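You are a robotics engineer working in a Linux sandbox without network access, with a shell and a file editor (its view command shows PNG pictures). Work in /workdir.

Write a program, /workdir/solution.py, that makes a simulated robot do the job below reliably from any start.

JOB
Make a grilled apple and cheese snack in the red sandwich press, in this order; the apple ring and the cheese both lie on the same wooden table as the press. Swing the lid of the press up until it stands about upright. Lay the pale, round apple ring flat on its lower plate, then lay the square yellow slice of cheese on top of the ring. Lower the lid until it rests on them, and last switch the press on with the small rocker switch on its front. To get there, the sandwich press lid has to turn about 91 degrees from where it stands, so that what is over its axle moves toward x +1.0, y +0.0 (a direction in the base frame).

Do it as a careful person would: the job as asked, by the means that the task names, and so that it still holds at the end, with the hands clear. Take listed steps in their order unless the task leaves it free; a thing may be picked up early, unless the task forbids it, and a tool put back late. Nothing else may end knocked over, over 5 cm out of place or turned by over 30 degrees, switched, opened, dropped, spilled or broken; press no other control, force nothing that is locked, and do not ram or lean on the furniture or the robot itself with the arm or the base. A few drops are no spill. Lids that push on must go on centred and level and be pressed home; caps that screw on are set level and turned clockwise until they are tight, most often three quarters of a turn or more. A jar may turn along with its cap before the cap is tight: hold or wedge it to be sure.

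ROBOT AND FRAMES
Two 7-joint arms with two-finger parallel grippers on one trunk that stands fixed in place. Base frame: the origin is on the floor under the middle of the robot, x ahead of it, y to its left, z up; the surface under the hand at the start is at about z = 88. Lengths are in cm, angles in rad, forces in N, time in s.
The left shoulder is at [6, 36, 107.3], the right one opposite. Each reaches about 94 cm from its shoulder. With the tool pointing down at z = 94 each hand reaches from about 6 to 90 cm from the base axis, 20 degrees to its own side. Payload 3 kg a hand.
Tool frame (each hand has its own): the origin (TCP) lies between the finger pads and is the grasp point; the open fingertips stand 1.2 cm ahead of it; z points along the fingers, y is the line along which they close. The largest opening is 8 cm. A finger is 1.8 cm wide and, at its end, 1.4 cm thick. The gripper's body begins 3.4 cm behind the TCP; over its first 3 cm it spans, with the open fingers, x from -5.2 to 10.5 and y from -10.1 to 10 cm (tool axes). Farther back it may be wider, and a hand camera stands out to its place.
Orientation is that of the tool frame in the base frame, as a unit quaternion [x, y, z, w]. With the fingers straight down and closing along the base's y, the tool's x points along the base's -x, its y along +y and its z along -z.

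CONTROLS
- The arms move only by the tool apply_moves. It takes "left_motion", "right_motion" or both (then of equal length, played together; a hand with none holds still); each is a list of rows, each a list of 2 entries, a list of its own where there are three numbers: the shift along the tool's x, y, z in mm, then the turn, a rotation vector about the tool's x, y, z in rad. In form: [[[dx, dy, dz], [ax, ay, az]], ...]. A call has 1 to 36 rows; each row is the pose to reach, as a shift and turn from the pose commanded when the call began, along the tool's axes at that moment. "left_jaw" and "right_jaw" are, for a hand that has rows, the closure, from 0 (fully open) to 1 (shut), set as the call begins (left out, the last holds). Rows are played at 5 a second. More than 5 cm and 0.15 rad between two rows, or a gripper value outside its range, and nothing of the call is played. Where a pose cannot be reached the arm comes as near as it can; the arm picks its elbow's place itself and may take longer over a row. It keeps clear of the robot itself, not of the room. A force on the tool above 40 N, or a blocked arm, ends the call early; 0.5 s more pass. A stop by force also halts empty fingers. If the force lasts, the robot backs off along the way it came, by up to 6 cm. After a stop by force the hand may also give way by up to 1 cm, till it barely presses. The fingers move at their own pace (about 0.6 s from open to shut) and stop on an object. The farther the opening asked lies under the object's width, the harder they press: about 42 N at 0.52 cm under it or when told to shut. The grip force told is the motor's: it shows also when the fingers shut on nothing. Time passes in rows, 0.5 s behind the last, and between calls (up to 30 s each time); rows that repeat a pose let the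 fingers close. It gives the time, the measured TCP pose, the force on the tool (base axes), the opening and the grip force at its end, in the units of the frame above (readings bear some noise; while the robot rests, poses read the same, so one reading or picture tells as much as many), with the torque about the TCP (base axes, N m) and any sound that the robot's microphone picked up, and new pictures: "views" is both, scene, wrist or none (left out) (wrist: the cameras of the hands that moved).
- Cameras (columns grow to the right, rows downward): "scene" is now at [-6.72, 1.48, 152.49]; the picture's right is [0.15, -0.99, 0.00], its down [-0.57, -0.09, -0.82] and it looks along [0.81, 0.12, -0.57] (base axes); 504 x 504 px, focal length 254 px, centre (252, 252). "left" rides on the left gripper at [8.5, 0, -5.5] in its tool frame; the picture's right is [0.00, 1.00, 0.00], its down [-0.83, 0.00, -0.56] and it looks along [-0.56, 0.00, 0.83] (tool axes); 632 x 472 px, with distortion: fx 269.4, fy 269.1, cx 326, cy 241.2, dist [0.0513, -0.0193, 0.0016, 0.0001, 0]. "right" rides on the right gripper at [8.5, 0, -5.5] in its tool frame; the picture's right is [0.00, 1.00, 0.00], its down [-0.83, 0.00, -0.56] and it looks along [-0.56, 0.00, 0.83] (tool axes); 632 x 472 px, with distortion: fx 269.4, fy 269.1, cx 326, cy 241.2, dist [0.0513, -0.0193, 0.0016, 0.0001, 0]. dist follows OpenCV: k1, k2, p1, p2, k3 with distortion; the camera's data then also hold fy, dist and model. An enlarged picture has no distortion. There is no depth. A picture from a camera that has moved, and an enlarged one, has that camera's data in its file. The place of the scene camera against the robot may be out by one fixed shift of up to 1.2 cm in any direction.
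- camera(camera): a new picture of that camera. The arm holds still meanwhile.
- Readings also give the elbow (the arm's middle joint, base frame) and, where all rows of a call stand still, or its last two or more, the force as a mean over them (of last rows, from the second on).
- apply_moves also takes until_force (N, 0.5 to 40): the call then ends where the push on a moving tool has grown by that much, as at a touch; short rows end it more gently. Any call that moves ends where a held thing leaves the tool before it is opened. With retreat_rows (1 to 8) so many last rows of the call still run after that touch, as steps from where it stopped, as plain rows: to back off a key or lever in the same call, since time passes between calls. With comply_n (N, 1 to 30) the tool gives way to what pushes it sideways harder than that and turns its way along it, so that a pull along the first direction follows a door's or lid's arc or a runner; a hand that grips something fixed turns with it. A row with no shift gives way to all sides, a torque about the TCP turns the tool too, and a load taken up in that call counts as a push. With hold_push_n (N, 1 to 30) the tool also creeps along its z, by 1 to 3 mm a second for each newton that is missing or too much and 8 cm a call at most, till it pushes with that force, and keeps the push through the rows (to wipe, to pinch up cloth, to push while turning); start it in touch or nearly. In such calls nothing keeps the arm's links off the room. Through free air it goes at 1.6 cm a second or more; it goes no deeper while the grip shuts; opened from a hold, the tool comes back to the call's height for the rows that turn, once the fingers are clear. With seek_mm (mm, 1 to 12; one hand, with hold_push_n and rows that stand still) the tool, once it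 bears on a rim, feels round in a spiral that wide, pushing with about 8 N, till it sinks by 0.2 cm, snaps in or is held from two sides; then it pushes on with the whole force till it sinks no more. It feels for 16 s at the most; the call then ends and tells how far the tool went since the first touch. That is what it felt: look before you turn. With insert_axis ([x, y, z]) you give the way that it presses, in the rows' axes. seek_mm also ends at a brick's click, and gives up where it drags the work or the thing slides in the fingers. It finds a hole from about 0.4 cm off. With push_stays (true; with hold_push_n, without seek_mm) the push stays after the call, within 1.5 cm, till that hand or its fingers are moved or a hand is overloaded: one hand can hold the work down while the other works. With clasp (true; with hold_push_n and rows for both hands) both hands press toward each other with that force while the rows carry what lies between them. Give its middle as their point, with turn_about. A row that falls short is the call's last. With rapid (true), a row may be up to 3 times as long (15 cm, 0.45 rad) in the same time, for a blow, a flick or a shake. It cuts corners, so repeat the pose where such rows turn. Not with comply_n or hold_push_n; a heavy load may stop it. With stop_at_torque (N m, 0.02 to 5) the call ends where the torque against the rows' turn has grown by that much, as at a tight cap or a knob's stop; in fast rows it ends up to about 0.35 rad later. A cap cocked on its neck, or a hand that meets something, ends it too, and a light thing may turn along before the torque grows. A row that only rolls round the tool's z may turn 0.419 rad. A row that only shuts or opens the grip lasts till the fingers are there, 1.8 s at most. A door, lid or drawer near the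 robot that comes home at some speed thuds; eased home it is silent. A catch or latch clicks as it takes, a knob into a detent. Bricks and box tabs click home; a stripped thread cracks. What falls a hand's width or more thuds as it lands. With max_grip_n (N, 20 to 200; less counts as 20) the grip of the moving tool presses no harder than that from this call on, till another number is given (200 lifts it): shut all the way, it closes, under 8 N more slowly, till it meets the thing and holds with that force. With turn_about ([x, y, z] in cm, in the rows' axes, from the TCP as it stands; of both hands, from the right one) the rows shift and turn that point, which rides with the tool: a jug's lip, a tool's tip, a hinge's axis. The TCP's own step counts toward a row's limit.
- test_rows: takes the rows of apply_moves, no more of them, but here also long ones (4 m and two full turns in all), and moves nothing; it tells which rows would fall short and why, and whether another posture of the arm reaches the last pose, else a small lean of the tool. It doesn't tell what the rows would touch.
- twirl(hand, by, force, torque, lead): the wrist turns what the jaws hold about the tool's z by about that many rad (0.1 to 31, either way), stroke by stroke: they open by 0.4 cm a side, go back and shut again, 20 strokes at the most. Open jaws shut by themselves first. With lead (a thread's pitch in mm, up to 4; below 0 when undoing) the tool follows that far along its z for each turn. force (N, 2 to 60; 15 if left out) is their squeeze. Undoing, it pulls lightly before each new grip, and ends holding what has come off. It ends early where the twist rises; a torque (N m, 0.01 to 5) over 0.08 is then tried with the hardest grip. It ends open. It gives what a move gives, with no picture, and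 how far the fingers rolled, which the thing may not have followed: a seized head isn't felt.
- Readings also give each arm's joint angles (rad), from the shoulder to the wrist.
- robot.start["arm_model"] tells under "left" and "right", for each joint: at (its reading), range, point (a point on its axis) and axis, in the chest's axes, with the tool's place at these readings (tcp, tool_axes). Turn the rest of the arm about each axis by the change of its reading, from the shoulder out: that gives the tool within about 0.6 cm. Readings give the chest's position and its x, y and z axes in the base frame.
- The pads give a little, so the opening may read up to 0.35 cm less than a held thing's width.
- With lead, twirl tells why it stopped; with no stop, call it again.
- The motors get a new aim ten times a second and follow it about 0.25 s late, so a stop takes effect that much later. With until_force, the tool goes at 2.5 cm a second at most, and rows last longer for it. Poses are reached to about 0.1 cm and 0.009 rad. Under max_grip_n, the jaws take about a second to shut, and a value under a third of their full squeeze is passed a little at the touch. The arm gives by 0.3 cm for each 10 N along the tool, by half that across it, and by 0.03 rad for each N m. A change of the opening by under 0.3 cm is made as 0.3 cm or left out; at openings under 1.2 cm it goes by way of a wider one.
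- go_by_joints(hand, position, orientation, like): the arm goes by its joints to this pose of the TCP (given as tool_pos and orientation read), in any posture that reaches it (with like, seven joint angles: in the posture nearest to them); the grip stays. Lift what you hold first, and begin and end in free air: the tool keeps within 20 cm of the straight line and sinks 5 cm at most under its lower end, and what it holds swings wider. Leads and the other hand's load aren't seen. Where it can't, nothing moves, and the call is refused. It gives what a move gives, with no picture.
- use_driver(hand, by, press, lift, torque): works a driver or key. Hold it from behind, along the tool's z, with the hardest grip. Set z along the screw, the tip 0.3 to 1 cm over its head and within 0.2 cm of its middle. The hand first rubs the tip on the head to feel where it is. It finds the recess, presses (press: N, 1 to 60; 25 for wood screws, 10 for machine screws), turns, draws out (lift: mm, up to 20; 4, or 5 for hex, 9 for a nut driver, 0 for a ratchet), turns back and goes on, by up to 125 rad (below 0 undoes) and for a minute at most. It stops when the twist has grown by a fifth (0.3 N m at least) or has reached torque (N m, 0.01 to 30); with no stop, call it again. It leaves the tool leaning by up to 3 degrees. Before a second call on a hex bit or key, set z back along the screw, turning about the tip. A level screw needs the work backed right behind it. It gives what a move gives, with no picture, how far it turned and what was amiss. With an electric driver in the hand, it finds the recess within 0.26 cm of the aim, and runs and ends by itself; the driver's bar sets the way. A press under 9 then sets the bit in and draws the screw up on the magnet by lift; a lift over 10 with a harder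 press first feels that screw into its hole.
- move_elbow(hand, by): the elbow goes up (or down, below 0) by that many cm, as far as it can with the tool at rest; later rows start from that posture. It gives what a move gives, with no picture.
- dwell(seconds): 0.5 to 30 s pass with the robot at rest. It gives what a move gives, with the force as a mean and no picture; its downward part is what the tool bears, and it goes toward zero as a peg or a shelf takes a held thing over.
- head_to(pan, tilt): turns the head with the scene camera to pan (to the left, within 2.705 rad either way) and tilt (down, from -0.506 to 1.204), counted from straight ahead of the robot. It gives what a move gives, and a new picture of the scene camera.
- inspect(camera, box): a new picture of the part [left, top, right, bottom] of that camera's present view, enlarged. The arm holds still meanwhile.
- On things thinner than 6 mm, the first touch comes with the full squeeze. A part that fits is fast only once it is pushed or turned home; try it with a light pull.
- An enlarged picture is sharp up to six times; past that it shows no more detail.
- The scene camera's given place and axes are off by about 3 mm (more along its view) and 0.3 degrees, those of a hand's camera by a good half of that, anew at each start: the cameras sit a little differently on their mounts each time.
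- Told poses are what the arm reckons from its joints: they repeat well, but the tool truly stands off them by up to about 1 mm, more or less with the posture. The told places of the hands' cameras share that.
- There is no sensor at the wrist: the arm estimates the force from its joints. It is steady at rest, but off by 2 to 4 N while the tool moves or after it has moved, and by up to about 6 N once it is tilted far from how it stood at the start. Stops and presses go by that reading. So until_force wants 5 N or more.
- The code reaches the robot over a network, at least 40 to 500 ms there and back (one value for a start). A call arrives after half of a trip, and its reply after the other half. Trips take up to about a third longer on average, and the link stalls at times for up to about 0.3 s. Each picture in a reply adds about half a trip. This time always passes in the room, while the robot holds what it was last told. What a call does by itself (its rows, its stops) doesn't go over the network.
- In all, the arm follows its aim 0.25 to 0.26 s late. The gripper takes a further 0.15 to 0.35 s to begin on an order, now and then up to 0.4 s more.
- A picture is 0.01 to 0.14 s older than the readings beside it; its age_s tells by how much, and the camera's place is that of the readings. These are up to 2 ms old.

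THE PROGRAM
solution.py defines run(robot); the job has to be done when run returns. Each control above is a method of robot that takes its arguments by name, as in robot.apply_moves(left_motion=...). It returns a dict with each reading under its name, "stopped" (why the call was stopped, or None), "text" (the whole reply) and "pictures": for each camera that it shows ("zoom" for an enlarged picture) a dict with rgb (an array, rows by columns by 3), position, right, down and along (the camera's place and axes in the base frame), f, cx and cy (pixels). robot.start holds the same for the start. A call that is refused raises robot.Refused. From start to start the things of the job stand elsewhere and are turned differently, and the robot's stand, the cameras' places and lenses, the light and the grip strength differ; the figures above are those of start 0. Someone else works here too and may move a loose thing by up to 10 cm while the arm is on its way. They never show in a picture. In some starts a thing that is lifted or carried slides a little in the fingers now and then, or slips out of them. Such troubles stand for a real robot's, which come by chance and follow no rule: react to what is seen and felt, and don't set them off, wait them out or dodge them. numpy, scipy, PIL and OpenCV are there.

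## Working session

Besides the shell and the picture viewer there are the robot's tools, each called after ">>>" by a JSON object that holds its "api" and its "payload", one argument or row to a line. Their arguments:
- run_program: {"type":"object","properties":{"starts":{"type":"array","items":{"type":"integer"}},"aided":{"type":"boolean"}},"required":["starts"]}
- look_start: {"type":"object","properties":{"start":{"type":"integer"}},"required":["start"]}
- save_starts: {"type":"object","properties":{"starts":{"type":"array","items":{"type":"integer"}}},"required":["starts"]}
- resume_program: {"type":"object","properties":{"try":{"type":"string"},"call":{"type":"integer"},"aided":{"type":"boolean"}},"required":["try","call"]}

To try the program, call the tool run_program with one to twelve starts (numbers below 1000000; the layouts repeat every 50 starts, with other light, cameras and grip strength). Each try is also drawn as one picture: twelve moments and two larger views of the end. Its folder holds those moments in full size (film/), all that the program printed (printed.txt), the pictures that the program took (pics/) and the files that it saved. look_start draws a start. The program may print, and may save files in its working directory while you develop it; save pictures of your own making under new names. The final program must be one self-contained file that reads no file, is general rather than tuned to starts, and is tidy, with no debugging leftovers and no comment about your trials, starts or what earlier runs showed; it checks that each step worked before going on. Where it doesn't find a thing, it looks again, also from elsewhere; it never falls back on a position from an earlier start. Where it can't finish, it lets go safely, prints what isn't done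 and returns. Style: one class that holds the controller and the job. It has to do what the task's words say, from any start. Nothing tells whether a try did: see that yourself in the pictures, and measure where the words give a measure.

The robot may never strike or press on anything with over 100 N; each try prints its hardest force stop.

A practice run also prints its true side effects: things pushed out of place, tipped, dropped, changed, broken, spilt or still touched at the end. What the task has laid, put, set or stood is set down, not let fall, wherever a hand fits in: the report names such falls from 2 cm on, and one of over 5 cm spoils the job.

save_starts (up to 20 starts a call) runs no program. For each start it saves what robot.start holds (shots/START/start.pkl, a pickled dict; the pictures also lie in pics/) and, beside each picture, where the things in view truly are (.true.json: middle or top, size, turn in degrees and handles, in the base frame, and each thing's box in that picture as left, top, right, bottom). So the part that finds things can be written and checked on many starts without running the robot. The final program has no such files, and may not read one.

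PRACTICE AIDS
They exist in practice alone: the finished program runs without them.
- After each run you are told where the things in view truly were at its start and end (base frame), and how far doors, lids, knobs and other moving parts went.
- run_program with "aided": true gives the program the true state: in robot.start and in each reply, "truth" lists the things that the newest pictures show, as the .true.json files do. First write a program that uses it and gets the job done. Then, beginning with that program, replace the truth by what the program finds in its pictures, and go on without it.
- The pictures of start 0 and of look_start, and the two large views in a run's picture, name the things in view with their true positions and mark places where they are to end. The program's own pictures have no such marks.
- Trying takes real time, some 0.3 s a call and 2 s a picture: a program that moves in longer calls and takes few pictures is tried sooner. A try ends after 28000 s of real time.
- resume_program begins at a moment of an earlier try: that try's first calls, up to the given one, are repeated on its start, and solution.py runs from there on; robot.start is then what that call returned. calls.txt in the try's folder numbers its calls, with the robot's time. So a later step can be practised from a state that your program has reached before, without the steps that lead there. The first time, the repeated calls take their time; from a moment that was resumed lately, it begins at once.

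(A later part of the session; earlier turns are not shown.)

```bash
cd /workdir && ls && wc -l main.py dbg.py && cat main.py
```

```text
base.py
dbg.py
ev.py
ex1.py
ex2.py
ex3.py
ex4.py
ex5.py
ex6.py
ex7.py
ex8.py
geo.py
kin.py
lst.py
main.py
main_v1.py
mont.py
parts.pkl
per.py
pics
runs
shots
sm.sh
solution.py
start0
sw.pkl
t1.py
t10.py
t11.py
t12.py
t13.py
t14.py
t15.py
t2.py
t3.py
t4.py
t5.py
t6.py
t7.py
t8.py
t9.py
v
viz.py
  628 main.py
   51 dbg.py
  679 total
"""Grill an apple ring with cheese: open the press, stack the food, close it, switch it on.

Lengths are in cm, angles in degrees, forces in N. A pose is (position, rotation matrix).
The press frame has its origin on the floor under the middle of the hinge, x toward the back.
"""
from itertools import product

import cv2
import numpy as np
from scipy.spatial.transform import Rotation

TABLE = 88.0
UP = np.array([0.0, 0.0, 1.0])
SIDE = {"left": 1, "right": -1}
SHOULDER = {"left": (6.0, 36.0), "right": (6.0, -36.0)}

# The press as rounded boxes: low corner, high corner, rounding, rides on the lid, is red.
PRESS = [
    ((-24.85, -14.85, 89.0), (-2.1, 14.85, 92.6), 1.65, False, True),     # base shell
    ((-23.65, -13.7, 92.4), (-3.25, 13.7, 93.55), 0.35, False, False),    # lower plate
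    ((-24.85, -14.85, 95.55), (-2.1, 14.85, 100.05), 1.85, True, True),   # lid shell
    ((-23.65, -13.7, 94.8), (-3.25, 13.7, 95.8), 0.35, True, False),      # upper plate
    ((-31.1, -10.4, 95.5), (-29.0, 10.4, 97.6), 1.04, True, False),       # handle bar
    ((-30.0, 9.35, 95.85), (-23.0, 11.45, 97.95), 1.04, True, False),     # its two arms
    ((-30.0, -11.45, 95.85), (-23.0, -9.35, 97.95), 1.04, True, False),
]
LOW, HIGH, ROUNDING, ON_LID, IS_RED = (np.array(column) for column in zip(*PRESS))
HINGE = np.array([0.0, 0.0, 95.1])
BAR = np.array([-30.05, 0.0, 96.55])
PLATE = np.array([-13.5, 0.0, 93.8])
ROCKER = np.array([-25.85, -11.0, 90.1])
LAMP = np.array([-25.0, -8.4, 90.8])
LID_UPRIGHT, LID_ON_FOOD = 100.0, 3.1

# Thickness, half the width of the yellow top, is square.
FOOD = {"apple ring": (0.6, 3.1, False), "cheese": (0.9, 3.24, True)}
GRASP_HEIGHT = 1.35

# The open hand in its tool frame, as boxes that reach back along the wrist.
HAND = np.array([
    ((-0.9, 4.0, -30), (0.9, 5.4, 1.2)), ((-0.9, -5.4, -30), (0.9, -4.0, 1.2)),
    ((-1.0, -6.7, -30), (1.0, 6.7, -1.2)), ((-1.85, -10.1, -30), (1.85, 10.1, -3.45)),
    ((-5.2, -2.0, -30), (3.2, 2.0, -4.4)), ((0.0, -1.3, -30), (10.6, 1.3, -4.8)),
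])


class Cook:
    def __init__(self, robot):
        self.robot = robot
        self.state = robot.start
        self.aim = {hand: self.measured(hand) for hand in SIDE}
        self.press = None      # x and y of the hinge, yaw, lid angle
        self.wood = {}         # hue of the table, for each camera
        self.stack = None      # where the ring lies on the plate
        self.away = []         # the hands that have left their parking places

    # ------------------------------------------------------------------ geometry

    @staticmethod
    def other(pair, one):
        return next(key for key in pair if key != one)

    @staticmethod
    def turn(axis, degrees):
        return Rotation.from_euler(axis, degrees, degrees=True).as_matrix()

    def pointing(self, pitch=90.0, yaw=0.0, roll=0.0):
        """Fingers `pitch` below level toward `yaw`; at no roll the camera is on the near side."""
        return self.turn("z", yaw) @ self.turn("y", pitch + 90) @ self.turn("z", roll)

    @staticmethod
    def backed(pose, distance):
        return pose[0] - distance * pose[1][:, 2], pose[1]

    @staticmethod
    def raised(pose, height):
        return pose[0] + height * UP, pose[1]

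    @staticmethod
    def box_distance(points, low, high, rounding=0.0):
        out = np.abs(points - (low + high) / 2) - (high - low) / 2 + rounding
        inside = np.minimum(out.max(-1, keepdims=True), 0)
        return (np.linalg.norm(np.maximum(out, 0), axis=-1, keepdims=True) + inside - rounding)[..., 0]

    def on_press(self, point):
        return np.asarray(point, float) @ self.turn("z", self.press[2]).T + [*self.press[:2], 0]

    def press_distance(self, points, press):
        """Signed distance of the points from each part of the press, as parts by points."""
        local = (points - [*press[:2], 0]) @ self.turn("z", press[2])
        local = np.where(ON_LID[:, None, None], (local - HINGE) @ self.turn("y", press[3]) + HINGE, local)
        return self.box_distance(local, LOW[:, None], HIGH[:, None], ROUNDING[:, None, None])

    # -------------------------------------------------------------------- motion

    def measured(self, hand):
        return (np.array(self.state[hand + "_tool_pos"], float),
                Rotation.from_quat(self.state[hand + "_orientation"]).as_matrix())

    def move(self, hand, *poses, step=4.0, hold=0, width=None, touching=False, **options):
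        """Go through the poses, `step` cm a row. Tells whether the hand got there unstopped."""
        path, (p, r) = [], self.aim[hand]
        for q, s in poses:
            spin = Rotation.from_matrix(r.T @ s).as_rotvec()
            count = max(1, int(np.ceil(max(np.linalg.norm(q - p) / step, np.linalg.norm(spin) / 0.13))))
            path += [(p + (q - p) * k, r @ Rotation.from_rotvec(spin * k).as_matrix())
                     for k in np.arange(1, count + 1) / count]
            p, r = q, s
        path += [(p, r)] * hold
        if width is not None:
            options[hand + "_jaw"] = 1 - width / 8
        for first in range(0, len(path), 36):
            (p, r), part = self.aim[hand], path[first:first + 36]
            rows = [[(10 * (q - p) @ r).tolist(), Rotation.from_matrix(r.T @ s).as_rotvec().tolist()]
                    for q, s in part]
            self.state = self.robot.apply_moves(**{hand + "_motion": rows}, **options)
            self.aim[hand] = part[-1]
            p, r = self.measured(hand)
            miss = np.linalg.norm(p - part[-1][0]) + 12 * Rotation.from_matrix(r.T @ part[-1][1]).magnitude()
            failed = bool(self.state["stopped"]) or miss > 2.0
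            if failed or not touching:
                self.aim[hand] = p, r
            if failed:
                return False
        return True

    def travel(self, hand, *poses, **options):
        if not self.move(hand, *poses, **options):
            raise RuntimeError(f"the {hand} hand did not get through ({self.state['stopped'] or 'out of reach'})")

    def set_width(self, hand, width, **options):
        self.move(hand, self.aim[hand], width=width, hold=6, touching=True, **options)
        return self.state[hand + "_grip_width"]

    def park(self, hand, outward=0.0):
        """Up and out to its own side, with the camera on the table in front of the press."""
        place = np.array([34.0, (36.0 + outward) * SIDE[hand], 130.0])
        ahead = self.on_press([-32, -4, TABLE]) - place
        slant = np.degrees(np.arctan2(np.hypot(*ahead[:2]), -ahead[2]))
        facing = self.pointing(min(90, 110 - slant), np.degrees(np.arctan2(ahead[1], ahead[0])))
        p, r = self.aim[hand]
        above = np.array([min(p[0], place[0] + 20), p[1], max(p[2], 122)])
        self.travel(hand, (np.array([*p[:2], max(p[2], 110)]), r), (above, self.half_upright(r)),
                    (place, facing), width=8.0)

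    def withdraw(self):
        while self.away:
            self.park(self.away[-1])
            self.away.pop()

    def half_upright(self, rotation):
        """Halfway between a rotation and fingers down, so that wide turns unwind the way they came."""
        spin = Rotation.from_matrix(self.pointing().T @ rotation).as_rotvec()
        return self.pointing() @ Rotation.from_rotvec(spin / 2).as_matrix()

    def bring(self, hand, pose, width=8.0):
        """Come down on a pose from above. The other hand makes room if that is on its side."""
        p, r = pose
        other, crossing = self.other(SIDE, hand), -SIDE[hand] * p[1]
        if crossing > 6:
            self.park(other, crossing)
        self.away = [other, hand] if crossing > 6 or other in self.away else [hand]
        above = np.array([np.clip(p[0], 36, 54), p[1], max(p[2], 122)])
        self.travel(hand, (above, self.half_upright(r)), (np.array([*p[:2], max(p[2], 110)]), r), pose,
                    width=width, hold=2)

    # ------------------------------------------------------------------- cameras

    def look(self, camera):
        return dict(self.robot.camera(camera=camera)["pictures"][camera], camera=camera)

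    @staticmethod
    def lens(picture):
        matrix = np.array([[picture["f"], 0, picture["cx"] - 0.5],
                           [0, picture.get("fy", picture["f"]), picture["cy"] - 0.5], [0, 0, 1]])
        axes = np.array([picture["right"], picture["down"], picture["along"]], float)
        return matrix, np.array(picture.get("dist", np.zeros(5)), float), axes

    def rays(self, picture, pixels):
        matrix, distortion, axes = self.lens(picture)
        flat = cv2.undistortPoints(pixels.reshape(-1, 1, 2), matrix, distortion)[:, 0]
        rays = np.c_[flat, np.ones(len(flat))] @ axes
        return rays / np.linalg.norm(rays, axis=1, keepdims=True)

    def colours(self, picture, points):
        """The colour that the picture shows at each point of a grid; black where out of view."""
        matrix, (k1, k2, p1, p2, k3), axes = self.lens(picture)
        x, y, depth = np.moveaxis((points - picture["position"]) @ axes.T, -1, 0)
        x, y = x / np.maximum(depth, 1e-3), y / np.maximum(depth, 1e-3)
        r = np.minimum(x * x + y * y, 3.0)
        gain = 1 + r * (k1 + r * (k2 + r * k3))
        u = (x * gain + 2 * p1 * x * y + p2 * (r + 2 * x * x)) * matrix[0, 0] + matrix[0, 2]
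        v = (y * gain + 2 * p2 * x * y + p1 * (r + 2 * y * y)) * matrix[1, 1] + matrix[1, 2]
        pixels = np.where((r < 3.0)[..., None], np.stack([u, v], -1), -9).astype(np.float32)
        smooth = cv2.GaussianBlur(picture["rgb"].astype(np.float32), (0, 0), 0.8)
        return cv2.remap(smooth, pixels, None, cv2.INTER_LINEAR)

    @staticmethod
    def grid(centre, radius, cell):
        """A level square of points around the centre, x along the columns and y along the rows."""
        ticks = np.arange(-radius, radius + cell / 2, cell)
        return np.stack([*np.meshgrid(ticks, ticks), np.zeros((len(ticks),) * 2)], -1) + centre

    @staticmethod
    def red(colours):
        r, g, b = np.moveaxis(colours, -1, 0)
        return (r > 30) & (g < 0.58 * r) & (g - b < 0.28 * (r - b))

    def yellow(self, picture, colours):
        r, g, b = np.moveaxis(colours, -1, 0)
        hue = self.wood[picture["camera"]][0]
        return (g - b - hue * (r - b) > 0.028 * (r + 40)) & (r - b > 0.12 * r) & (r > 50)

    def learn_wood(self, picture):
        """Note the table's colour in this camera, against which food and crockery stand out."""
        colours = self.colours(picture, self.grid(self.on_press([-38, -8, TABLE]), 14, 0.5)).reshape(-1, 3)
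        r, g, b = colours[(colours[:, 0] > 60) & (colours[:, 0] < 250)].T
        if len(r) > 300:
            self.wood[picture["camera"]] = np.median((g - b) / np.maximum(r - b, 1)), np.median(1 - b / r)

    # ----------------------------------------------------------- finding the press

    def outline_rays(self, picture, press):
        """Sight lines along red or black edges near the press: origin, direction, outward, is red."""
        image = cv2.GaussianBlur(picture["rgb"].astype(np.float32), (0, 0), 0.8)
        gx, gy = cv2.Sobel(image, -1, 1, 0), cv2.Sobel(image, -1, 0, 1)
        v, u = np.nonzero(cv2.Canny(gx.astype(np.int16), gy.astype(np.int16), 25, 50, L2gradient=True))
        pixels = np.c_[u, v].astype(float)
        middle = np.array([*press[:2], 0]) + self.turn("z", press[2]) @ [-13, 0, 103] - picture["position"]
        near = np.flatnonzero(np.linalg.norm(np.cross(middle, self.rays(picture, pixels)), axis=1) < 31)
        near = near[::1 + len(near) // 12000]
        pixels, v, u = pixels[near], v[near], u[near]
        strength = np.hypot(gx, gy)
        channel = strength[v, u].argmax(1)
        normal = np.c_[gx[v, u, channel], gy[v, u, channel]] / strength[v, u, channel][:, None]

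        def at(field, offset):
            return cv2.remap(field, (pixels + offset * normal)[None].astype(np.float32), None, cv2.INTER_LINEAR)[0]

        before, peak, after = (at(strength.max(2), offset) for offset in (-1, 0, 1))
        shift = (before - after) / np.minimum(2 * (before - 2 * peak + after), -1e-6)
        pixels += normal * np.clip(shift, -0.7, 0.7)[:, None]
        rays = self.rays(picture, pixels)
        outward = np.cross(self.rays(picture, pixels + normal[:, ::-1] * [1, -1]), rays)
        outward /= np.linalg.norm(outward, axis=1, keepdims=True)
        outward *= np.sign(((self.rays(picture, pixels + normal) - rays) * outward).sum(1, keepdims=True))
        found = []
        for sign in (1, -1):
            inner, outer = at(image, -2.5 * sign), at(image, 2.5 * sign)
            warmth = inner[:, 0] - inner[:, 1]
            red = self.red(inner) & ~self.red(outer)
            black = ((inner[:, 0] < 110) & (warmth < 22) & (outer[:, 0] > inner[:, 0] + 15)
                     & (outer[:, 0] - outer[:, 1] > warmth + 12))
            origin = np.broadcast_to(picture["position"], rays.shape)
            found.append(np.c_[origin, rays, sign * outward, red][red | black])
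        found = np.concatenate(found)
        return found[::1 + len(found) // 1000]

    def outline_misfit(self, lines, press):
        """By how much each sight line misses grazing the press, where, and on which part."""
        origin, ray, outward, red = lines[:, :3], lines[:, 3:6], lines[:, 6:9], lines[:, 9] > 0
        depth = np.full((len(PRESS), len(lines), 1), 64.0)
        for stride in 32 / 2.0 ** np.arange(11):
            points = origin + ray * depth
            slope = self.press_distance(points + 0.01 * ray, press) - self.press_distance(points, press)
            depth -= stride * np.sign(slope)[..., None]
        miss = self.press_distance(points, press)
        points = points + outward * (1 - miss)[..., None]
        fits = (IS_RED[:, None] == red) & (self.press_distance(points, press) > 0.8)
        miss = np.where(fits, miss, 50.0)
        index = np.abs(miss).argmin(0), np.arange(len(lines))
        return miss[index], points[index], index

    def fit_press(self, pictures, guess, tolerances=(1, 0.6, 0.4, 0.25, 0.2, 0.15, 0.15), any_lid=False):
        """Shift the model until its outline lies on the pictures' edges; keep it if enough do."""
        press = np.array(guess, float)
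        lines = np.concatenate([self.outline_rays(picture, press) for picture in pictures])
        if len(lines) < 100:
            return False
        if any_lid:
            press[3] = max(range(0, 101, 4), key=lambda lid: np.exp(
                -self.outline_misfit(lines[::3], [*press[:3], lid])[0] ** 2).sum())
        for tolerance in tolerances:
            miss, points, index = self.outline_misfit(lines, press)
< truncated lines 332-379 >
...are else 0.79
        grid = self.grid(centre, radius, cell)
        top = self.colours(picture, grid + thickness * UP)
        mask = self.yellow(picture, top)
        if square:
            mask &= self.yellow(picture, self.colours(picture, grid + 0.2 * UP))
        mask = cv2.morphologyEx(mask.astype(np.uint8), cv2.MORPH_OPEN, np.ones((3, 3), np.uint8))
        best, least = None, 1.0
        for contour in cv2.findContours(mask, cv2.RETR_EXTERNAL, cv2.CHAIN_APPROX_SIMPLE)[0]:
            hull = cv2.convexHull(contour)
            middle, size, yaw = cv2.minAreaRect(hull)
            if min(size) * cell < 4:
                continue
            covered = cv2.contourArea(hull)
            error = np.linalg.norm([np.log(covered / fill * (cell / half / 2) ** 2) / 0.35,
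                                    np.log(size[0] / size[1]) / 0.3, (covered / size[0] / size[1] - fill) / 0.11,
                                    (1 - cv2.contourArea(contour) / covered) / 0.3])
            foot = grid[0, 0] + [middle[0] * cell, middle[1] * cell, 0]
            out = np.linalg.norm(grid - foot, axis=-1)
            holed = np.median(top[out < 0.7, 1]) < 0.955 * np.median(top[abs(out - 1.4) < 0.25, 1])
            if error < least and holed != square:
                best, least = (foot, yaw), error
        self.least = least
        return best

    def trace(self, picture, name, centre, yaw):
        """In a close picture, slide the piece's outline onto the edges near where it is expected."""
        thickness, half, square = FOOD[name]
        angles = np.radians(np.arange(3, 360, 6))
        spokes = normals = np.c_[np.cos(angles), np.sin(angles), 0 * angles]
        if square:
            spokes = spokes / np.abs(spokes).max(1, keepdims=True)
            normals = np.trunc(spokes)
        foot = centre
        for reach, cell, gap, skew, scales in ((3.0, 0.2, 0.28, 5, [1]), (0.35, 0.05, 0.14, 1, np.linspace(0.91, 1.06, 6))):
            feet, tried = self.grid(foot, reach, cell).reshape(-1, 1, 3), []
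            for angle, scale in product(yaw + skew * np.arange(-3, 4) if square else [yaw], scales):
                rim, out = (vectors @ self.turn("z", angle).T for vectors in (scale * half * spokes, normals))
                inner, outer = (rim + side * out + thickness * UP for side in (-gap, gap))
                outer[square & (((picture["position"] - centre - rim) * out).sum(1) > 0), 2] = 0
                inner, outer = (np.log(self.colours(picture, feet + edge) + 25) for edge in (inner, outer))
                step = np.maximum((inner - outer) @ [-0.5, 2, -0.5], 0)
                score = np.tanh(step / 0.25).mean(1)
                tried.append((score.max(), (step[score.argmax()] > 0.1).mean(), feet[score.argmax(), 0], angle,scale))
            _, share, foot, yaw, self.lift = max(tried, key=lambda entry: entry[0])
        self.share = share
        return (foot, yaw) if share > 0.75 else None

    def spot_anywhere(self, pictures, name):
        """Look for a piece on the lower plate, or on the ring that lies there, then on the table."""
        places = [(self.on_press(PLATE), 12), (self.on_press([-30, -4, TABLE]), 42)]
        if name == "cheese" and self.stack is not None:
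            places.insert(0, (self.stack, 9))
        for centre, radius in places:
            for picture in pictures:
                found = self.spot(picture, name, centre, radius)
                if found:
                    return found
        return None

    def search(self, pictures, name):
        """Find a piece in the pictures, or else by looking closer from above."""
        found = self.spot_anywhere(pictures, name)
        for x, y in ((-34, 0), (-34, -20), (-34, 20), (-20, 0), (-44, 0), (-20, -20), (-20, 20)):
            if found:
                break
            place = self.on_press([x, y, 114])
            hand = "left" if place[1] > 0 else "right"
            self.bring(hand, (place, self.pointing()))
            found = self.spot_anywhere([self.look(hand)], name)
            self.withdraw()
        if not found:
            raise RuntimeError(f"the {name} was not found")
        return found

    def obstacles(self, pictures, centre, other):
        """The top points of what stands around a piece: the press, crockery and the other piece."""
        grid = self.grid(centre, 16, 0.5)
        top, footing = np.zeros(grid.shape[:2]), None
        for height in np.arange(0.75, 14, 0.5):
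            layer = grid + height * UP
            pale, bare = 0, False
            for picture in pictures:
                colours = self.colours(picture, layer)
                r, g, b = np.moveaxis(colours, -1, 0)
                saturation = (r - b) / np.maximum(r, 1) / self.wood[picture["camera"]][1]
                pale = pale + ((saturation < 0.7) & (r > 110))
                bare = bare | ((saturation > 0.85) & (r > 60) & (g > 0.6 * r)) | self.yellow(picture, colours)
            solid = (pale >= 2) & ~bare & (np.linalg.norm(grid - centre, axis=-1) > 4.5)
            if footing is None:
                footing = cv2.dilate(solid.astype(np.uint8), np.ones((11, 11), np.uint8)) > 0
            press = self.press_distance(layer.reshape(-1, 3), self.press).min(0).reshape(top.shape) < 0
            top[solid & footing | press] = centre[2] + height + 0.25
        if other:
            beside = np.linalg.norm((grid - other[0])[..., :2], axis=-1) < 4.0
            top[beside] = np.maximum(top[beside], other[0][2] + 0.9)
        return np.c_[grid[top > 0][:, :2], top[top > 0]]

    def choose_grasp(self, name, centre, yaw, obstacles):
        """The hand's yaw and its offset along the piece that leave the most room."""
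        if name == "cheese":
            options = [((yaw + quarter + 180) % 360 - 180 + skew, offset, 0.06 * abs(skew) + 0.35 * abs(offset))
                       for quarter in (0, 90, 180, 270) for skew in (0, -7, 7, -13, 13)
                       for offset in (0, -1, 1, -1.8, 1.8)]
        else:
            options = [(angle, 0, 0) for angle in range(-120, 121, 10)]

        def room(angle, offset):
            local = (obstacles - centre - GRASP_HEIGHT * UP) @ self.pointing(yaw=angle) - [offset, 0, 0]
            return self.box_distance(local, HAND[:, :1], HAND[:, 1:]).min(initial=1.5)

        angle, offset, _ = max((option for option in options if abs(option[0]) <= 120),
                               key=lambda o: room(*o[:2]) - o[2] - 0.004 * abs(o[0]))
        self.room = room(angle, offset)
        return angle, offset

    # ------------------------------------------------------------------- the lid

    def handle_pose(self, hand, lid):
        """The fingers across the handle bar, with the camera outward, at this angle of the lid."""
        bar = HINGE + self.turn("y", lid) @ (BAR - HINGE + [0, 5.5 * SIDE[hand], 0])
        facing = self.pointing(np.interp(lid, [40, 100], [55, 30]), self.press[2], 90 * SIDE[hand])
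        return self.backed((self.on_press(bar), facing), -0.2)

    def swing_lid(self, goal):
        """Take the handle loosely, so that it can turn in the fingers, and lead it to the goal."""
        hand = "left" if self.press[1] > -1 else "right"
        self.bring(hand, self.backed(self.handle_pose(hand, self.press[3]), 11), width=4.2)
        if not self.fit_press([self.look(hand)], self.press):
            return
        start = np.clip(self.press[3], 0, LID_UPRIGHT)
        grasp = self.handle_pose(hand, start)
        self.travel(hand, self.backed(grasp, 4))
        reached = self.move(hand, grasp, step=0.5, until_force=10, touching=True)
        if reached and 1.6 < self.set_width(hand, 0.0, max_grip_n=20) < 2.8:
            self.set_width(hand, 2.65)
            last = goal if goal > start else goal + 6
            eased = start + (last - start) * (1 - np.cos(np.linspace(0, np.pi, 36))) / 2
            led = self.move(hand, *[self.handle_pose(hand, lid) for lid in eased], touching=True)
            if led and goal < start:
                self.move(hand, self.handle_pose(hand, goal - 2.3), step=0.25, width=3.6, touching=True)
        self.set_width(hand, 4.4)
        self.travel(hand, self.backed(self.aim[hand], 11), step=2)

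    def open_lid(self):
        self.swing_lid(LID_UPRIGHT)
        self.survey()
        return self.press[3] > 85

    def close_lid(self):
        self.swing_lid(LID_ON_FOOD)
        self.survey()
        return self.press[3] < LID_ON_FOOD + 2

    # ------------------------------------------------------------------ the food

    def holding(self, hand):
        return self.set_width(hand, 0.0, max_grip_n=20) > 4.8

    def pick(self, hand, name, pictures, centre, yaw):
        """Take a piece by its edges, looking again on the way down. Gives its foot in the tool frame."""
        other = self.spot_anywhere(pictures, self.other(FOOD, name))
        angle, offset = self.choose_grasp(name, centre, yaw, self.obstacles(pictures, centre, other))

        def grasp(height):
            facing = self.pointing(yaw=angle)
            return centre + offset * facing[:, 0] + (GRASP_HEIGHT + height) * UP, facing

        self.bring(hand, grasp(11))
        for height in (3.0, 0.0):
            picture = self.look(hand)
            seen = self.trace(picture, name, centre, yaw)
            if not seen or np.linalg.norm(seen[0] - centre) > 1 + height:
                return None
            centre, yaw = seen
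            if height:
                obstacles = self.obstacles(pictures + [picture], centre, other)
                angle, offset = self.choose_grasp(name, centre, yaw, obstacles)
                self.travel(hand, grasp(11))
            if not self.move(hand, grasp(max(height, 1.5)), grasp(height), step=1, hold=2, until_force=8):
                return None
        p, r = self.measured(hand)
        if self.holding(hand):
            return (centre - p) @ r
        self.set_width(hand, 8.0)
        return None

    def put(self, hand, foot, goal):
        """Carry the held piece over the goal and set it down there, or else on what is under it."""
        facing = self.pointing(yaw=self.press[2])
        place = goal - facing @ foot + 0.05 * UP, facing
        over = self.raised(place, 2.0)
        for _ in range(3):
            p, r = self.aim[hand]
            arrived = self.move(hand, (np.array([*p[:2], over[0][2]]), r), over, step=2, hold=2)
            held = self.holding(hand)
            if arrived or not held:
                break
        if held:
            p, r = self.aim[hand]
            below = place if arrived else (np.array([*p[:2], TABLE + foot[2]]), r)
            if not self.move(hand, below, step=0.4, hold=2, until_force=6):
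                self.move(hand, below, step=0.2, hold=2, until_force=6)
        self.set_width(hand, 8.0)
        self.travel(hand, self.raised(self.aim[hand], 9), step=2, hold=2)

    def lay(self, name, pictures, goal, tolerance):
        """Move a piece to the goal. Gives where it is then seen to lie, if that is near enough."""
        centre, yaw = self.search(pictures, name)
        hand = min(SIDE, key=lambda h: max(np.linalg.norm(place[:2] - SHOULDER[h]) for place in (centre, goal)))
        foot = self.pick(hand, name, pictures, centre, yaw)
        if foot is None:
            return None
        self.put(hand, foot, goal)
        seen = self.trace(self.look(hand), name, goal, self.press[2])
        return seen[0] if seen and np.linalg.norm(seen[0] - goal) < tolerance else None

    def lay_ring(self):
        pictures = self.survey()
        foot = self.lay("apple ring", pictures, self.on_press(PLATE), 1.8)
        self.stack = None if foot is None else foot + FOOD["apple ring"][0] * UP
        return foot is not None

    def lay_cheese(self):
        pictures = self.survey()
        ring = self.spot_anywhere(pictures, "apple ring")
        if self.stack is None or (ring and np.linalg.norm((ring[0] - self.stack)[:2]) > 1.5):
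            self.lay_ring()
            return False
        if self.lay("cheese", pictures, self.stack, 1.2) is None:
            return False
        self.survey()
        return True

    # ---------------------------------------------------------------- the switch

    def lamp_lit(self, hand):
        self.bring(hand, (self.on_press([-40, LAMP[1], 102]), self.pointing(yaw=self.press[2])))
        picture = self.look(hand)
        self.fit_press([picture], self.press)
        y, z = np.meshgrid(np.arange(-2, 2.01, 0.1), np.arange(-0.5, 0.51, 0.1))
        white = self.colours(picture, self.on_press(LAMP + np.stack([0 * y, y, z], -1))).min(-1)
        self.glow = white[:, 12:29].max(), np.median(white, axis=1).max()
        return white[:, 12:29].max() > np.median(white, axis=1).max() + 55

    def switch_on(self):
        """With one fingertip, from under the handle, press the rocker's lower half till it clicks."""
        def tip(ahead, down=0.0):
            return (self.on_press(ROCKER + [ahead - 1.13, -4.36, 1.45 - down]),
                    self.pointing(32, self.press[2] - 8, 160))

        self.bring("left", self.backed(tip(-1), 10))
        self.fit_press([self.look("left")], self.press)
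        if self.move("left", self.backed(tip(-1), 10), tip(-1), step=1, hold=1, until_force=8):
            force = 0.0
            for depth in np.arange(0.1, 2.0, 0.15):
                pushed = self.move("left", tip(depth, 0.03 * min(force, 14)), step=0.3, hold=1, touching=True)
                force = -self.state["left_contact_force"][0]
                if not pushed or force > 27 or "click" in self.state["text"]:
                    break
        self.travel("left", tip(-1), self.backed(tip(-1), 10), step=1.5)
        return self.lamp_lit("left")

    # ------------------------------------------------------------------- the job

    def get_ready(self):
        self.find_press()
        for hand in SIDE:
            self.park(hand)
        self.survey()
        return True

    def persist(self, step, attempts):
        """Repeat a step until it has seen that it worked."""
        for _ in range(attempts):
            try:
                self.withdraw()
                if step():
                    return True
            except (RuntimeError, self.robot.Refused) as trouble:
                print(f"Trouble: {trouble}.")
        return False

    def cook(self):
        steps = [("find the press", self.get_ready, 2), ("open the lid", self.open_lid, 4),
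                 ("lay the apple ring on the plate", self.lay_ring, 8),
                 ("lay the cheese on the ring", self.lay_cheese, 8),
                 ("lower the lid", self.close_lid, 4), ("switch the press on", self.switch_on, 3)]
        while steps and self.persist(*steps[0][1:]):
            steps.pop(0)
        self.persist(lambda: True, 2)
        print(f"Not done: {'; '.join(step[0] for step in steps)}." if steps
              else "The snack is in the press and the press is on.")


def run(robot):
    Cook(robot).cook()
```

```bash
cd /workdir && cat dbg.py ex8.py ev.py sm.sh; ls runs | tail -30
```

```text
# ---- development logging only
import pickle, time
_out=[]
def _p(*a): _out.append(' '.join(map(str,a)))
class _Proxy:
    def __init__(s,r): s.r=r; s.start=r.start; s.Refused=r.Refused; s.n=0; s.T={}; s.log=[]; s.note(r.start)
    def note(s,o):
        for t in o.get('truth') or []: s.T[t['name']]=t
    def __getattr__(s,k):
        def f(**kw):
            o=getattr(s.r,k)(**kw); s.n+=1; s.note(o)
            if k=='apply_moves':
                for h in SIDE:
                    if h+'_motion' in kw:
                        _p(f"#{s.n} t={o['time']:.0f} {h[0]} n={len(kw[h+'_motion'])} {o[h+'_tool_pos']} F{o[h+'_contact_force']} w={o[h+'_grip_width']} g={o[h+'_grip_force']} q={np.round(o[h+'_joint angles'],1).tolist()}",
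                              'STOP '+str(o['stopped']) if o['stopped'] else '', ' '.join(l for l in o['text'].split('\n') if 'sound' in l or 'heard' in l or 'short' in l))
            return o
        return f
def _wrap(name,show):
    g=getattr(Cook,name)
    def f(self,*a,**k):
        t=time.process_time(); o=g(self,*a,**k); m=show(self,o,*a,**k)
        if m: _p('   >',name,m,'(%.1fs)'%(time.process_time()-t))
        return o
    setattr(Cook,name,f)
_r=lambda x:np.round(np.array(x,float),2).tolist()
def _fit(c,o,pics,*a,**k):
    l=c.robot.T.get('sandwich press lid'); tr=[*l['pivot'][:2],np.degrees(np.arctan2(-l['axis'][0],l['axis'][1])),l['now']] if l else None
    c.robot.log.append(('fit',[p.get('n') for p in pics],tr))
    return f"{o} {[p['camera'][0] for p in pics]} {_r(c.press) if c.press is not None else None} err {_r(c.press-tr) if tr and c.press is not None else None} q {_r(getattr(c,'quality',0))}"
def _spot(c,o,pic,name,centre,radius):
    t=c.robot.T.get('apple ring' if name=='apple ring' else 'raclette cheese')
    c.robot.log.append(('spot',pic.get('n'),name,centre,radius,t,dict(c.wood)))
    if o is None: return None if radius<=12 else f"{name} {pic['camera']} r{radius} NONE true {t and t['centre']}"
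    return f"{name} {pic['camera']} r{radius} {_r(o[0])} e={c.least:.2f}"+(f" err {_r(o[0]+[0,0,FOOD[name][0]/2]-t['centre'])} dyaw {(o[1]-t['yaw']+45)%90-45:.0f}" if t else '')
def _trace(c,o,pic,name,centre,yaw):
    t=c.robot.T.get('apple ring' if name=='apple ring' else 'raclette cheese')
    c.robot.log.append(('trace',pic.get('n'),name,centre,yaw,t))
    s=f"{name} {pic['camera']} share {c.share:.2f} "+(f"{_r(o[0])} moved {_r((o[0]-centre)[:2])} yaw {o[1]:.0f}" if o else f"NONE at {_r(centre)}")
    if t: s+=f" err {_r((o[0] if o else centre)+[0,0,FOOD[name][0]/2]-t['centre'])} tyaw {t['yaw']}"
    return s
def _look(c,o,cam): o['n']=c.robot.n
_wrap('fit_press',_fit); _wrap('spot',_spot); _wrap('look',_look); _wrap('trace',_trace)
_wrap('choose_grasp',lambda c,o,*a:f"{_r(o)} room {c.room:.2f} n={len(a[-1])}")
_wrap('lamp_lit',lambda c,o,*a:f"{o} {_r(c.glow)} true {c.robot.T.get('sandwich press switch',{}).get('now')}")
def run(robot):
    p=_Proxy(robot)
    try: Cook(p).cook()
    finally: pickle.dump(p.log,open('log.pkl','wb')); open('log.txt','w').write('\n'.join(_out)+'\n')


_put=Cook.put
def run(robot):
    p=_Proxy(robot); c=Cook(p)
    T={t['name']:t for t in robot.start['truth']}
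    k=int(round(abs(T['apple ring']['yaw'])))
    plan={'apple ring':DROP[k][0],'cheese':DROP[k][1]}
    def put(self,hand,foot,goal):
        name='apple ring' if self.stack is None else 'cheese'
        d=plan.pop(name,None)
        if d is None: return _put(self,hand,foot,goal)
        q,r=self.aim[hand]; z=goal[2]+3.4; a=np.array([*q[:2],z]); b=np.array([*goal[:2],z])
        if d=='on':
            m=np.array([*T['raclette cheese']['centre'][:2],z])+[1.5,1,0]
        else:
            m=a+(b-a)*(self.press[0]-d-a[0])/(b[0]-a[0])
        self.move(hand,(a,r),(m,self.half_upright(r)),step=2,hold=2)
        self.set_width(hand,8.0); _p('DROPPED',name,d)
        self.travel(hand,self.raised(self.aim[hand],9),step=2,hold=2)
    Cook.put=put
    try:
        c.get_ready(); c.open_lid()
        for st in (c.lay_ring,c.lay_cheese):
            if not c.persist(st,3): print('FAILED',st.__name__); break
    finally: pickle.dump(p.log,open('log.pkl','wb')); open('log.txt','w').write('\n'.join(_out)+'\n')
DROP={139:(24.3,25.5),109:(25.5,24.3),167:(26.5,27.3),20:(27.5,26.3),44:('on',23.3),106:(23.5,18)}
import pickle,glob,sys,numpy as np,cv2
from viz import load
from main import *
def cook():
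    class F: start=pickle.load(open('shots/0/start.pkl','rb'))
    return Cook(F)
def entries(d):
    """log entries with their pictures (the k-th picture call is the k-th saved picture after the start's three)"""
    calls=[l.split() for l in open(d+'/calls.txt')]
    files=sorted(f for f in glob.glob(d+'/pics/*.png') if not f.split('/')[-1].startswith('000_'))
    idx=[int(c[0]) for c in calls if c[-1] in('camera','inspect','head_to')]
    pic=dict(zip(idx,files))
    def get(n):
        p=load(pic[n]); p['camera']=pic[n][:-4].split('_')[-1]; p['file']=pic[n]; return p
    return pickle.load(open(d+'/log.pkl','rb')),get
def yellow(c,p,centre,radius,h,hue):
    g=c.grid(centre,radius,.08); col=c.colours(p,g+h*UP); r,gg,b=np.moveaxis(col,-1,0)
    y=(gg-b-hue*(r-b))/(r+40)
    return np.hstack([col[:,:,::-1].astype(np.uint8),cv2.applyColorMap(np.clip(128+y*1000,0,255).astype(np.uint8),cv2.COLORMAP_JET)])
#!/bin/bash
# short digest of tries
for d in "$@"; do echo "== $d $(cat $d/printed.txt | tr '\n' ' ')"; grep -E "STOP|NONE|False|heard|lamp" $d/log.txt | grep -v "None err None" | sed -E 's/q=\[[^]]*\]//; s/; the commanded pose is now the measured one//; s/\([0-9.]+s\)//' | cut -c1-190; done
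011_start53
011_start55
011_start56
011_start57
011_start58
011_start60
011_start62
011_start63
011_start64
012_start56
012_start57
012_start64
013_start65
013_start66
013_start67
013_start68
013_start69
013_start72
013_start73
013_start74
013_start75
013_start76
013_start77
013_start78
014_start106
014_start107
014_start110
014_start112
014_start123
014_start124
```

```bash
cd /workdir && sed -n 270,335p main.py
```

```text
        miss = np.where(fits, miss, 50.0)
        index = np.abs(miss).argmin(0), np.arange(len(lines))
        return miss[index], points[index], index

    def fit_press(self, pictures, guess, tolerances=(1, 0.6, 0.4, 0.25, 0.2, 0.15, 0.15), any_lid=False):
        """Shift the model until its outline lies on the pictures' edges; keep it if enough do."""
        press = np.array(guess, float)
        lines = np.concatenate([self.outline_rays(picture, press) for picture in pictures])
        if len(lines) < 100:
            return False
        if any_lid:
            press[3] = max(range(0, 101, 4), key=lambda lid: np.exp(
                -self.outline_misfit(lines[::3], [*press[:3], lid])[0] ** 2).sum())
        for tolerance in tolerances:
            miss, points, index = self.outline_misfit(lines, press)
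            weight = 1 / (1 + (miss / tolerance) ** 2) ** 2
            here = self.press_distance(points, press)[index]
            slopes = np.array([self.press_distance(points, press + nudge)[index] - here
                               for nudge in 0.01 * np.eye(4)]) / 0.01
            press -= np.linalg.solve(slopes * weight @ slopes.T + 0.3 * np.eye(4), slopes * weight @ miss)
        close = np.abs(miss) < 0.35
        self.quality = close.mean(), (close & ON_LID[index[0]]).sum() / len(lines), len(lines)
        if close.mean() < 0.17:
            return False
        self.press = press
        return True

    def find_press(self):
        """The shut press is the one red patch of its size; the hand cameras then fix its pose."""
        for head in (None, (0.0, 0.7), (0.5, 0.7), (-0.5, 0.7)):
            if head:
                self.robot.head_to(pan=head[0], tilt=head[1])
            hands = [self.look(hand) for hand in SIDE]
            for picture in [self.look("scene")] + hands:
                grid = self.grid([65, 0, 98.5], 60, 0.5)
                mask = self.red(self.colours(picture, grid)).astype(np.uint8)
                for contour in cv2.findContours(mask, cv2.RETR_EXTERNAL, cv2.CHAIN_APPROX_SIMPLE)[0]:
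                    centre, size, angle = cv2.minAreaRect(contour)
                    if not 450 < cv2.contourArea(contour) / 4 < 1100 or max(size) / 2 > 42:
                        continue
                    yaw = (angle + 45) % 90 - 45
                    hinge = grid[0, 0] + [centre[0] / 2, centre[1] / 2, 0] + self.turn("z", yaw) @ [13.5, 0, 0]
                    if self.fit_press(hands, [*hinge[:2], yaw, 0], (3, 2, 2, 1.5, 1, 1, 0.6, 0.4, 0.3, 0.2)):
                        return
        raise RuntimeError("the sandwich press was not found")

    def survey(self):
        """With both hands parked, look from all sides and bring the press's pose up to date."""
        self.withdraw()
        pictures = [self.look(camera) for camera in ("left", "right", "scene")]
        if not (self.fit_press(pictures[:2], self.press, any_lid=True)
                or self.fit_press(pictures[:2], self.press, (6, 5, 4, 3, 2, 2, 1.5, 1, 0.6, 0.4, 0.2))):
            self.find_press()
        for picture in pictures:
            self.learn_wood(picture)
        return pictures

    # ------------------------------------------------------------ finding the food

    def spot(self, picture, name, centre, radius):
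        """Look for a yellow patch of a piece's shape at the centre's height. Gives its foot and yaw."""
        thickness, half, square = FOOD[name]
        cell, fill = 0.15, 0.98 if square else 0.79
        grid = self.grid(centre, radius, cell)
        top = self.colours(picture, grid + thickness * UP)
        mask = self.yellow(picture, top)
```

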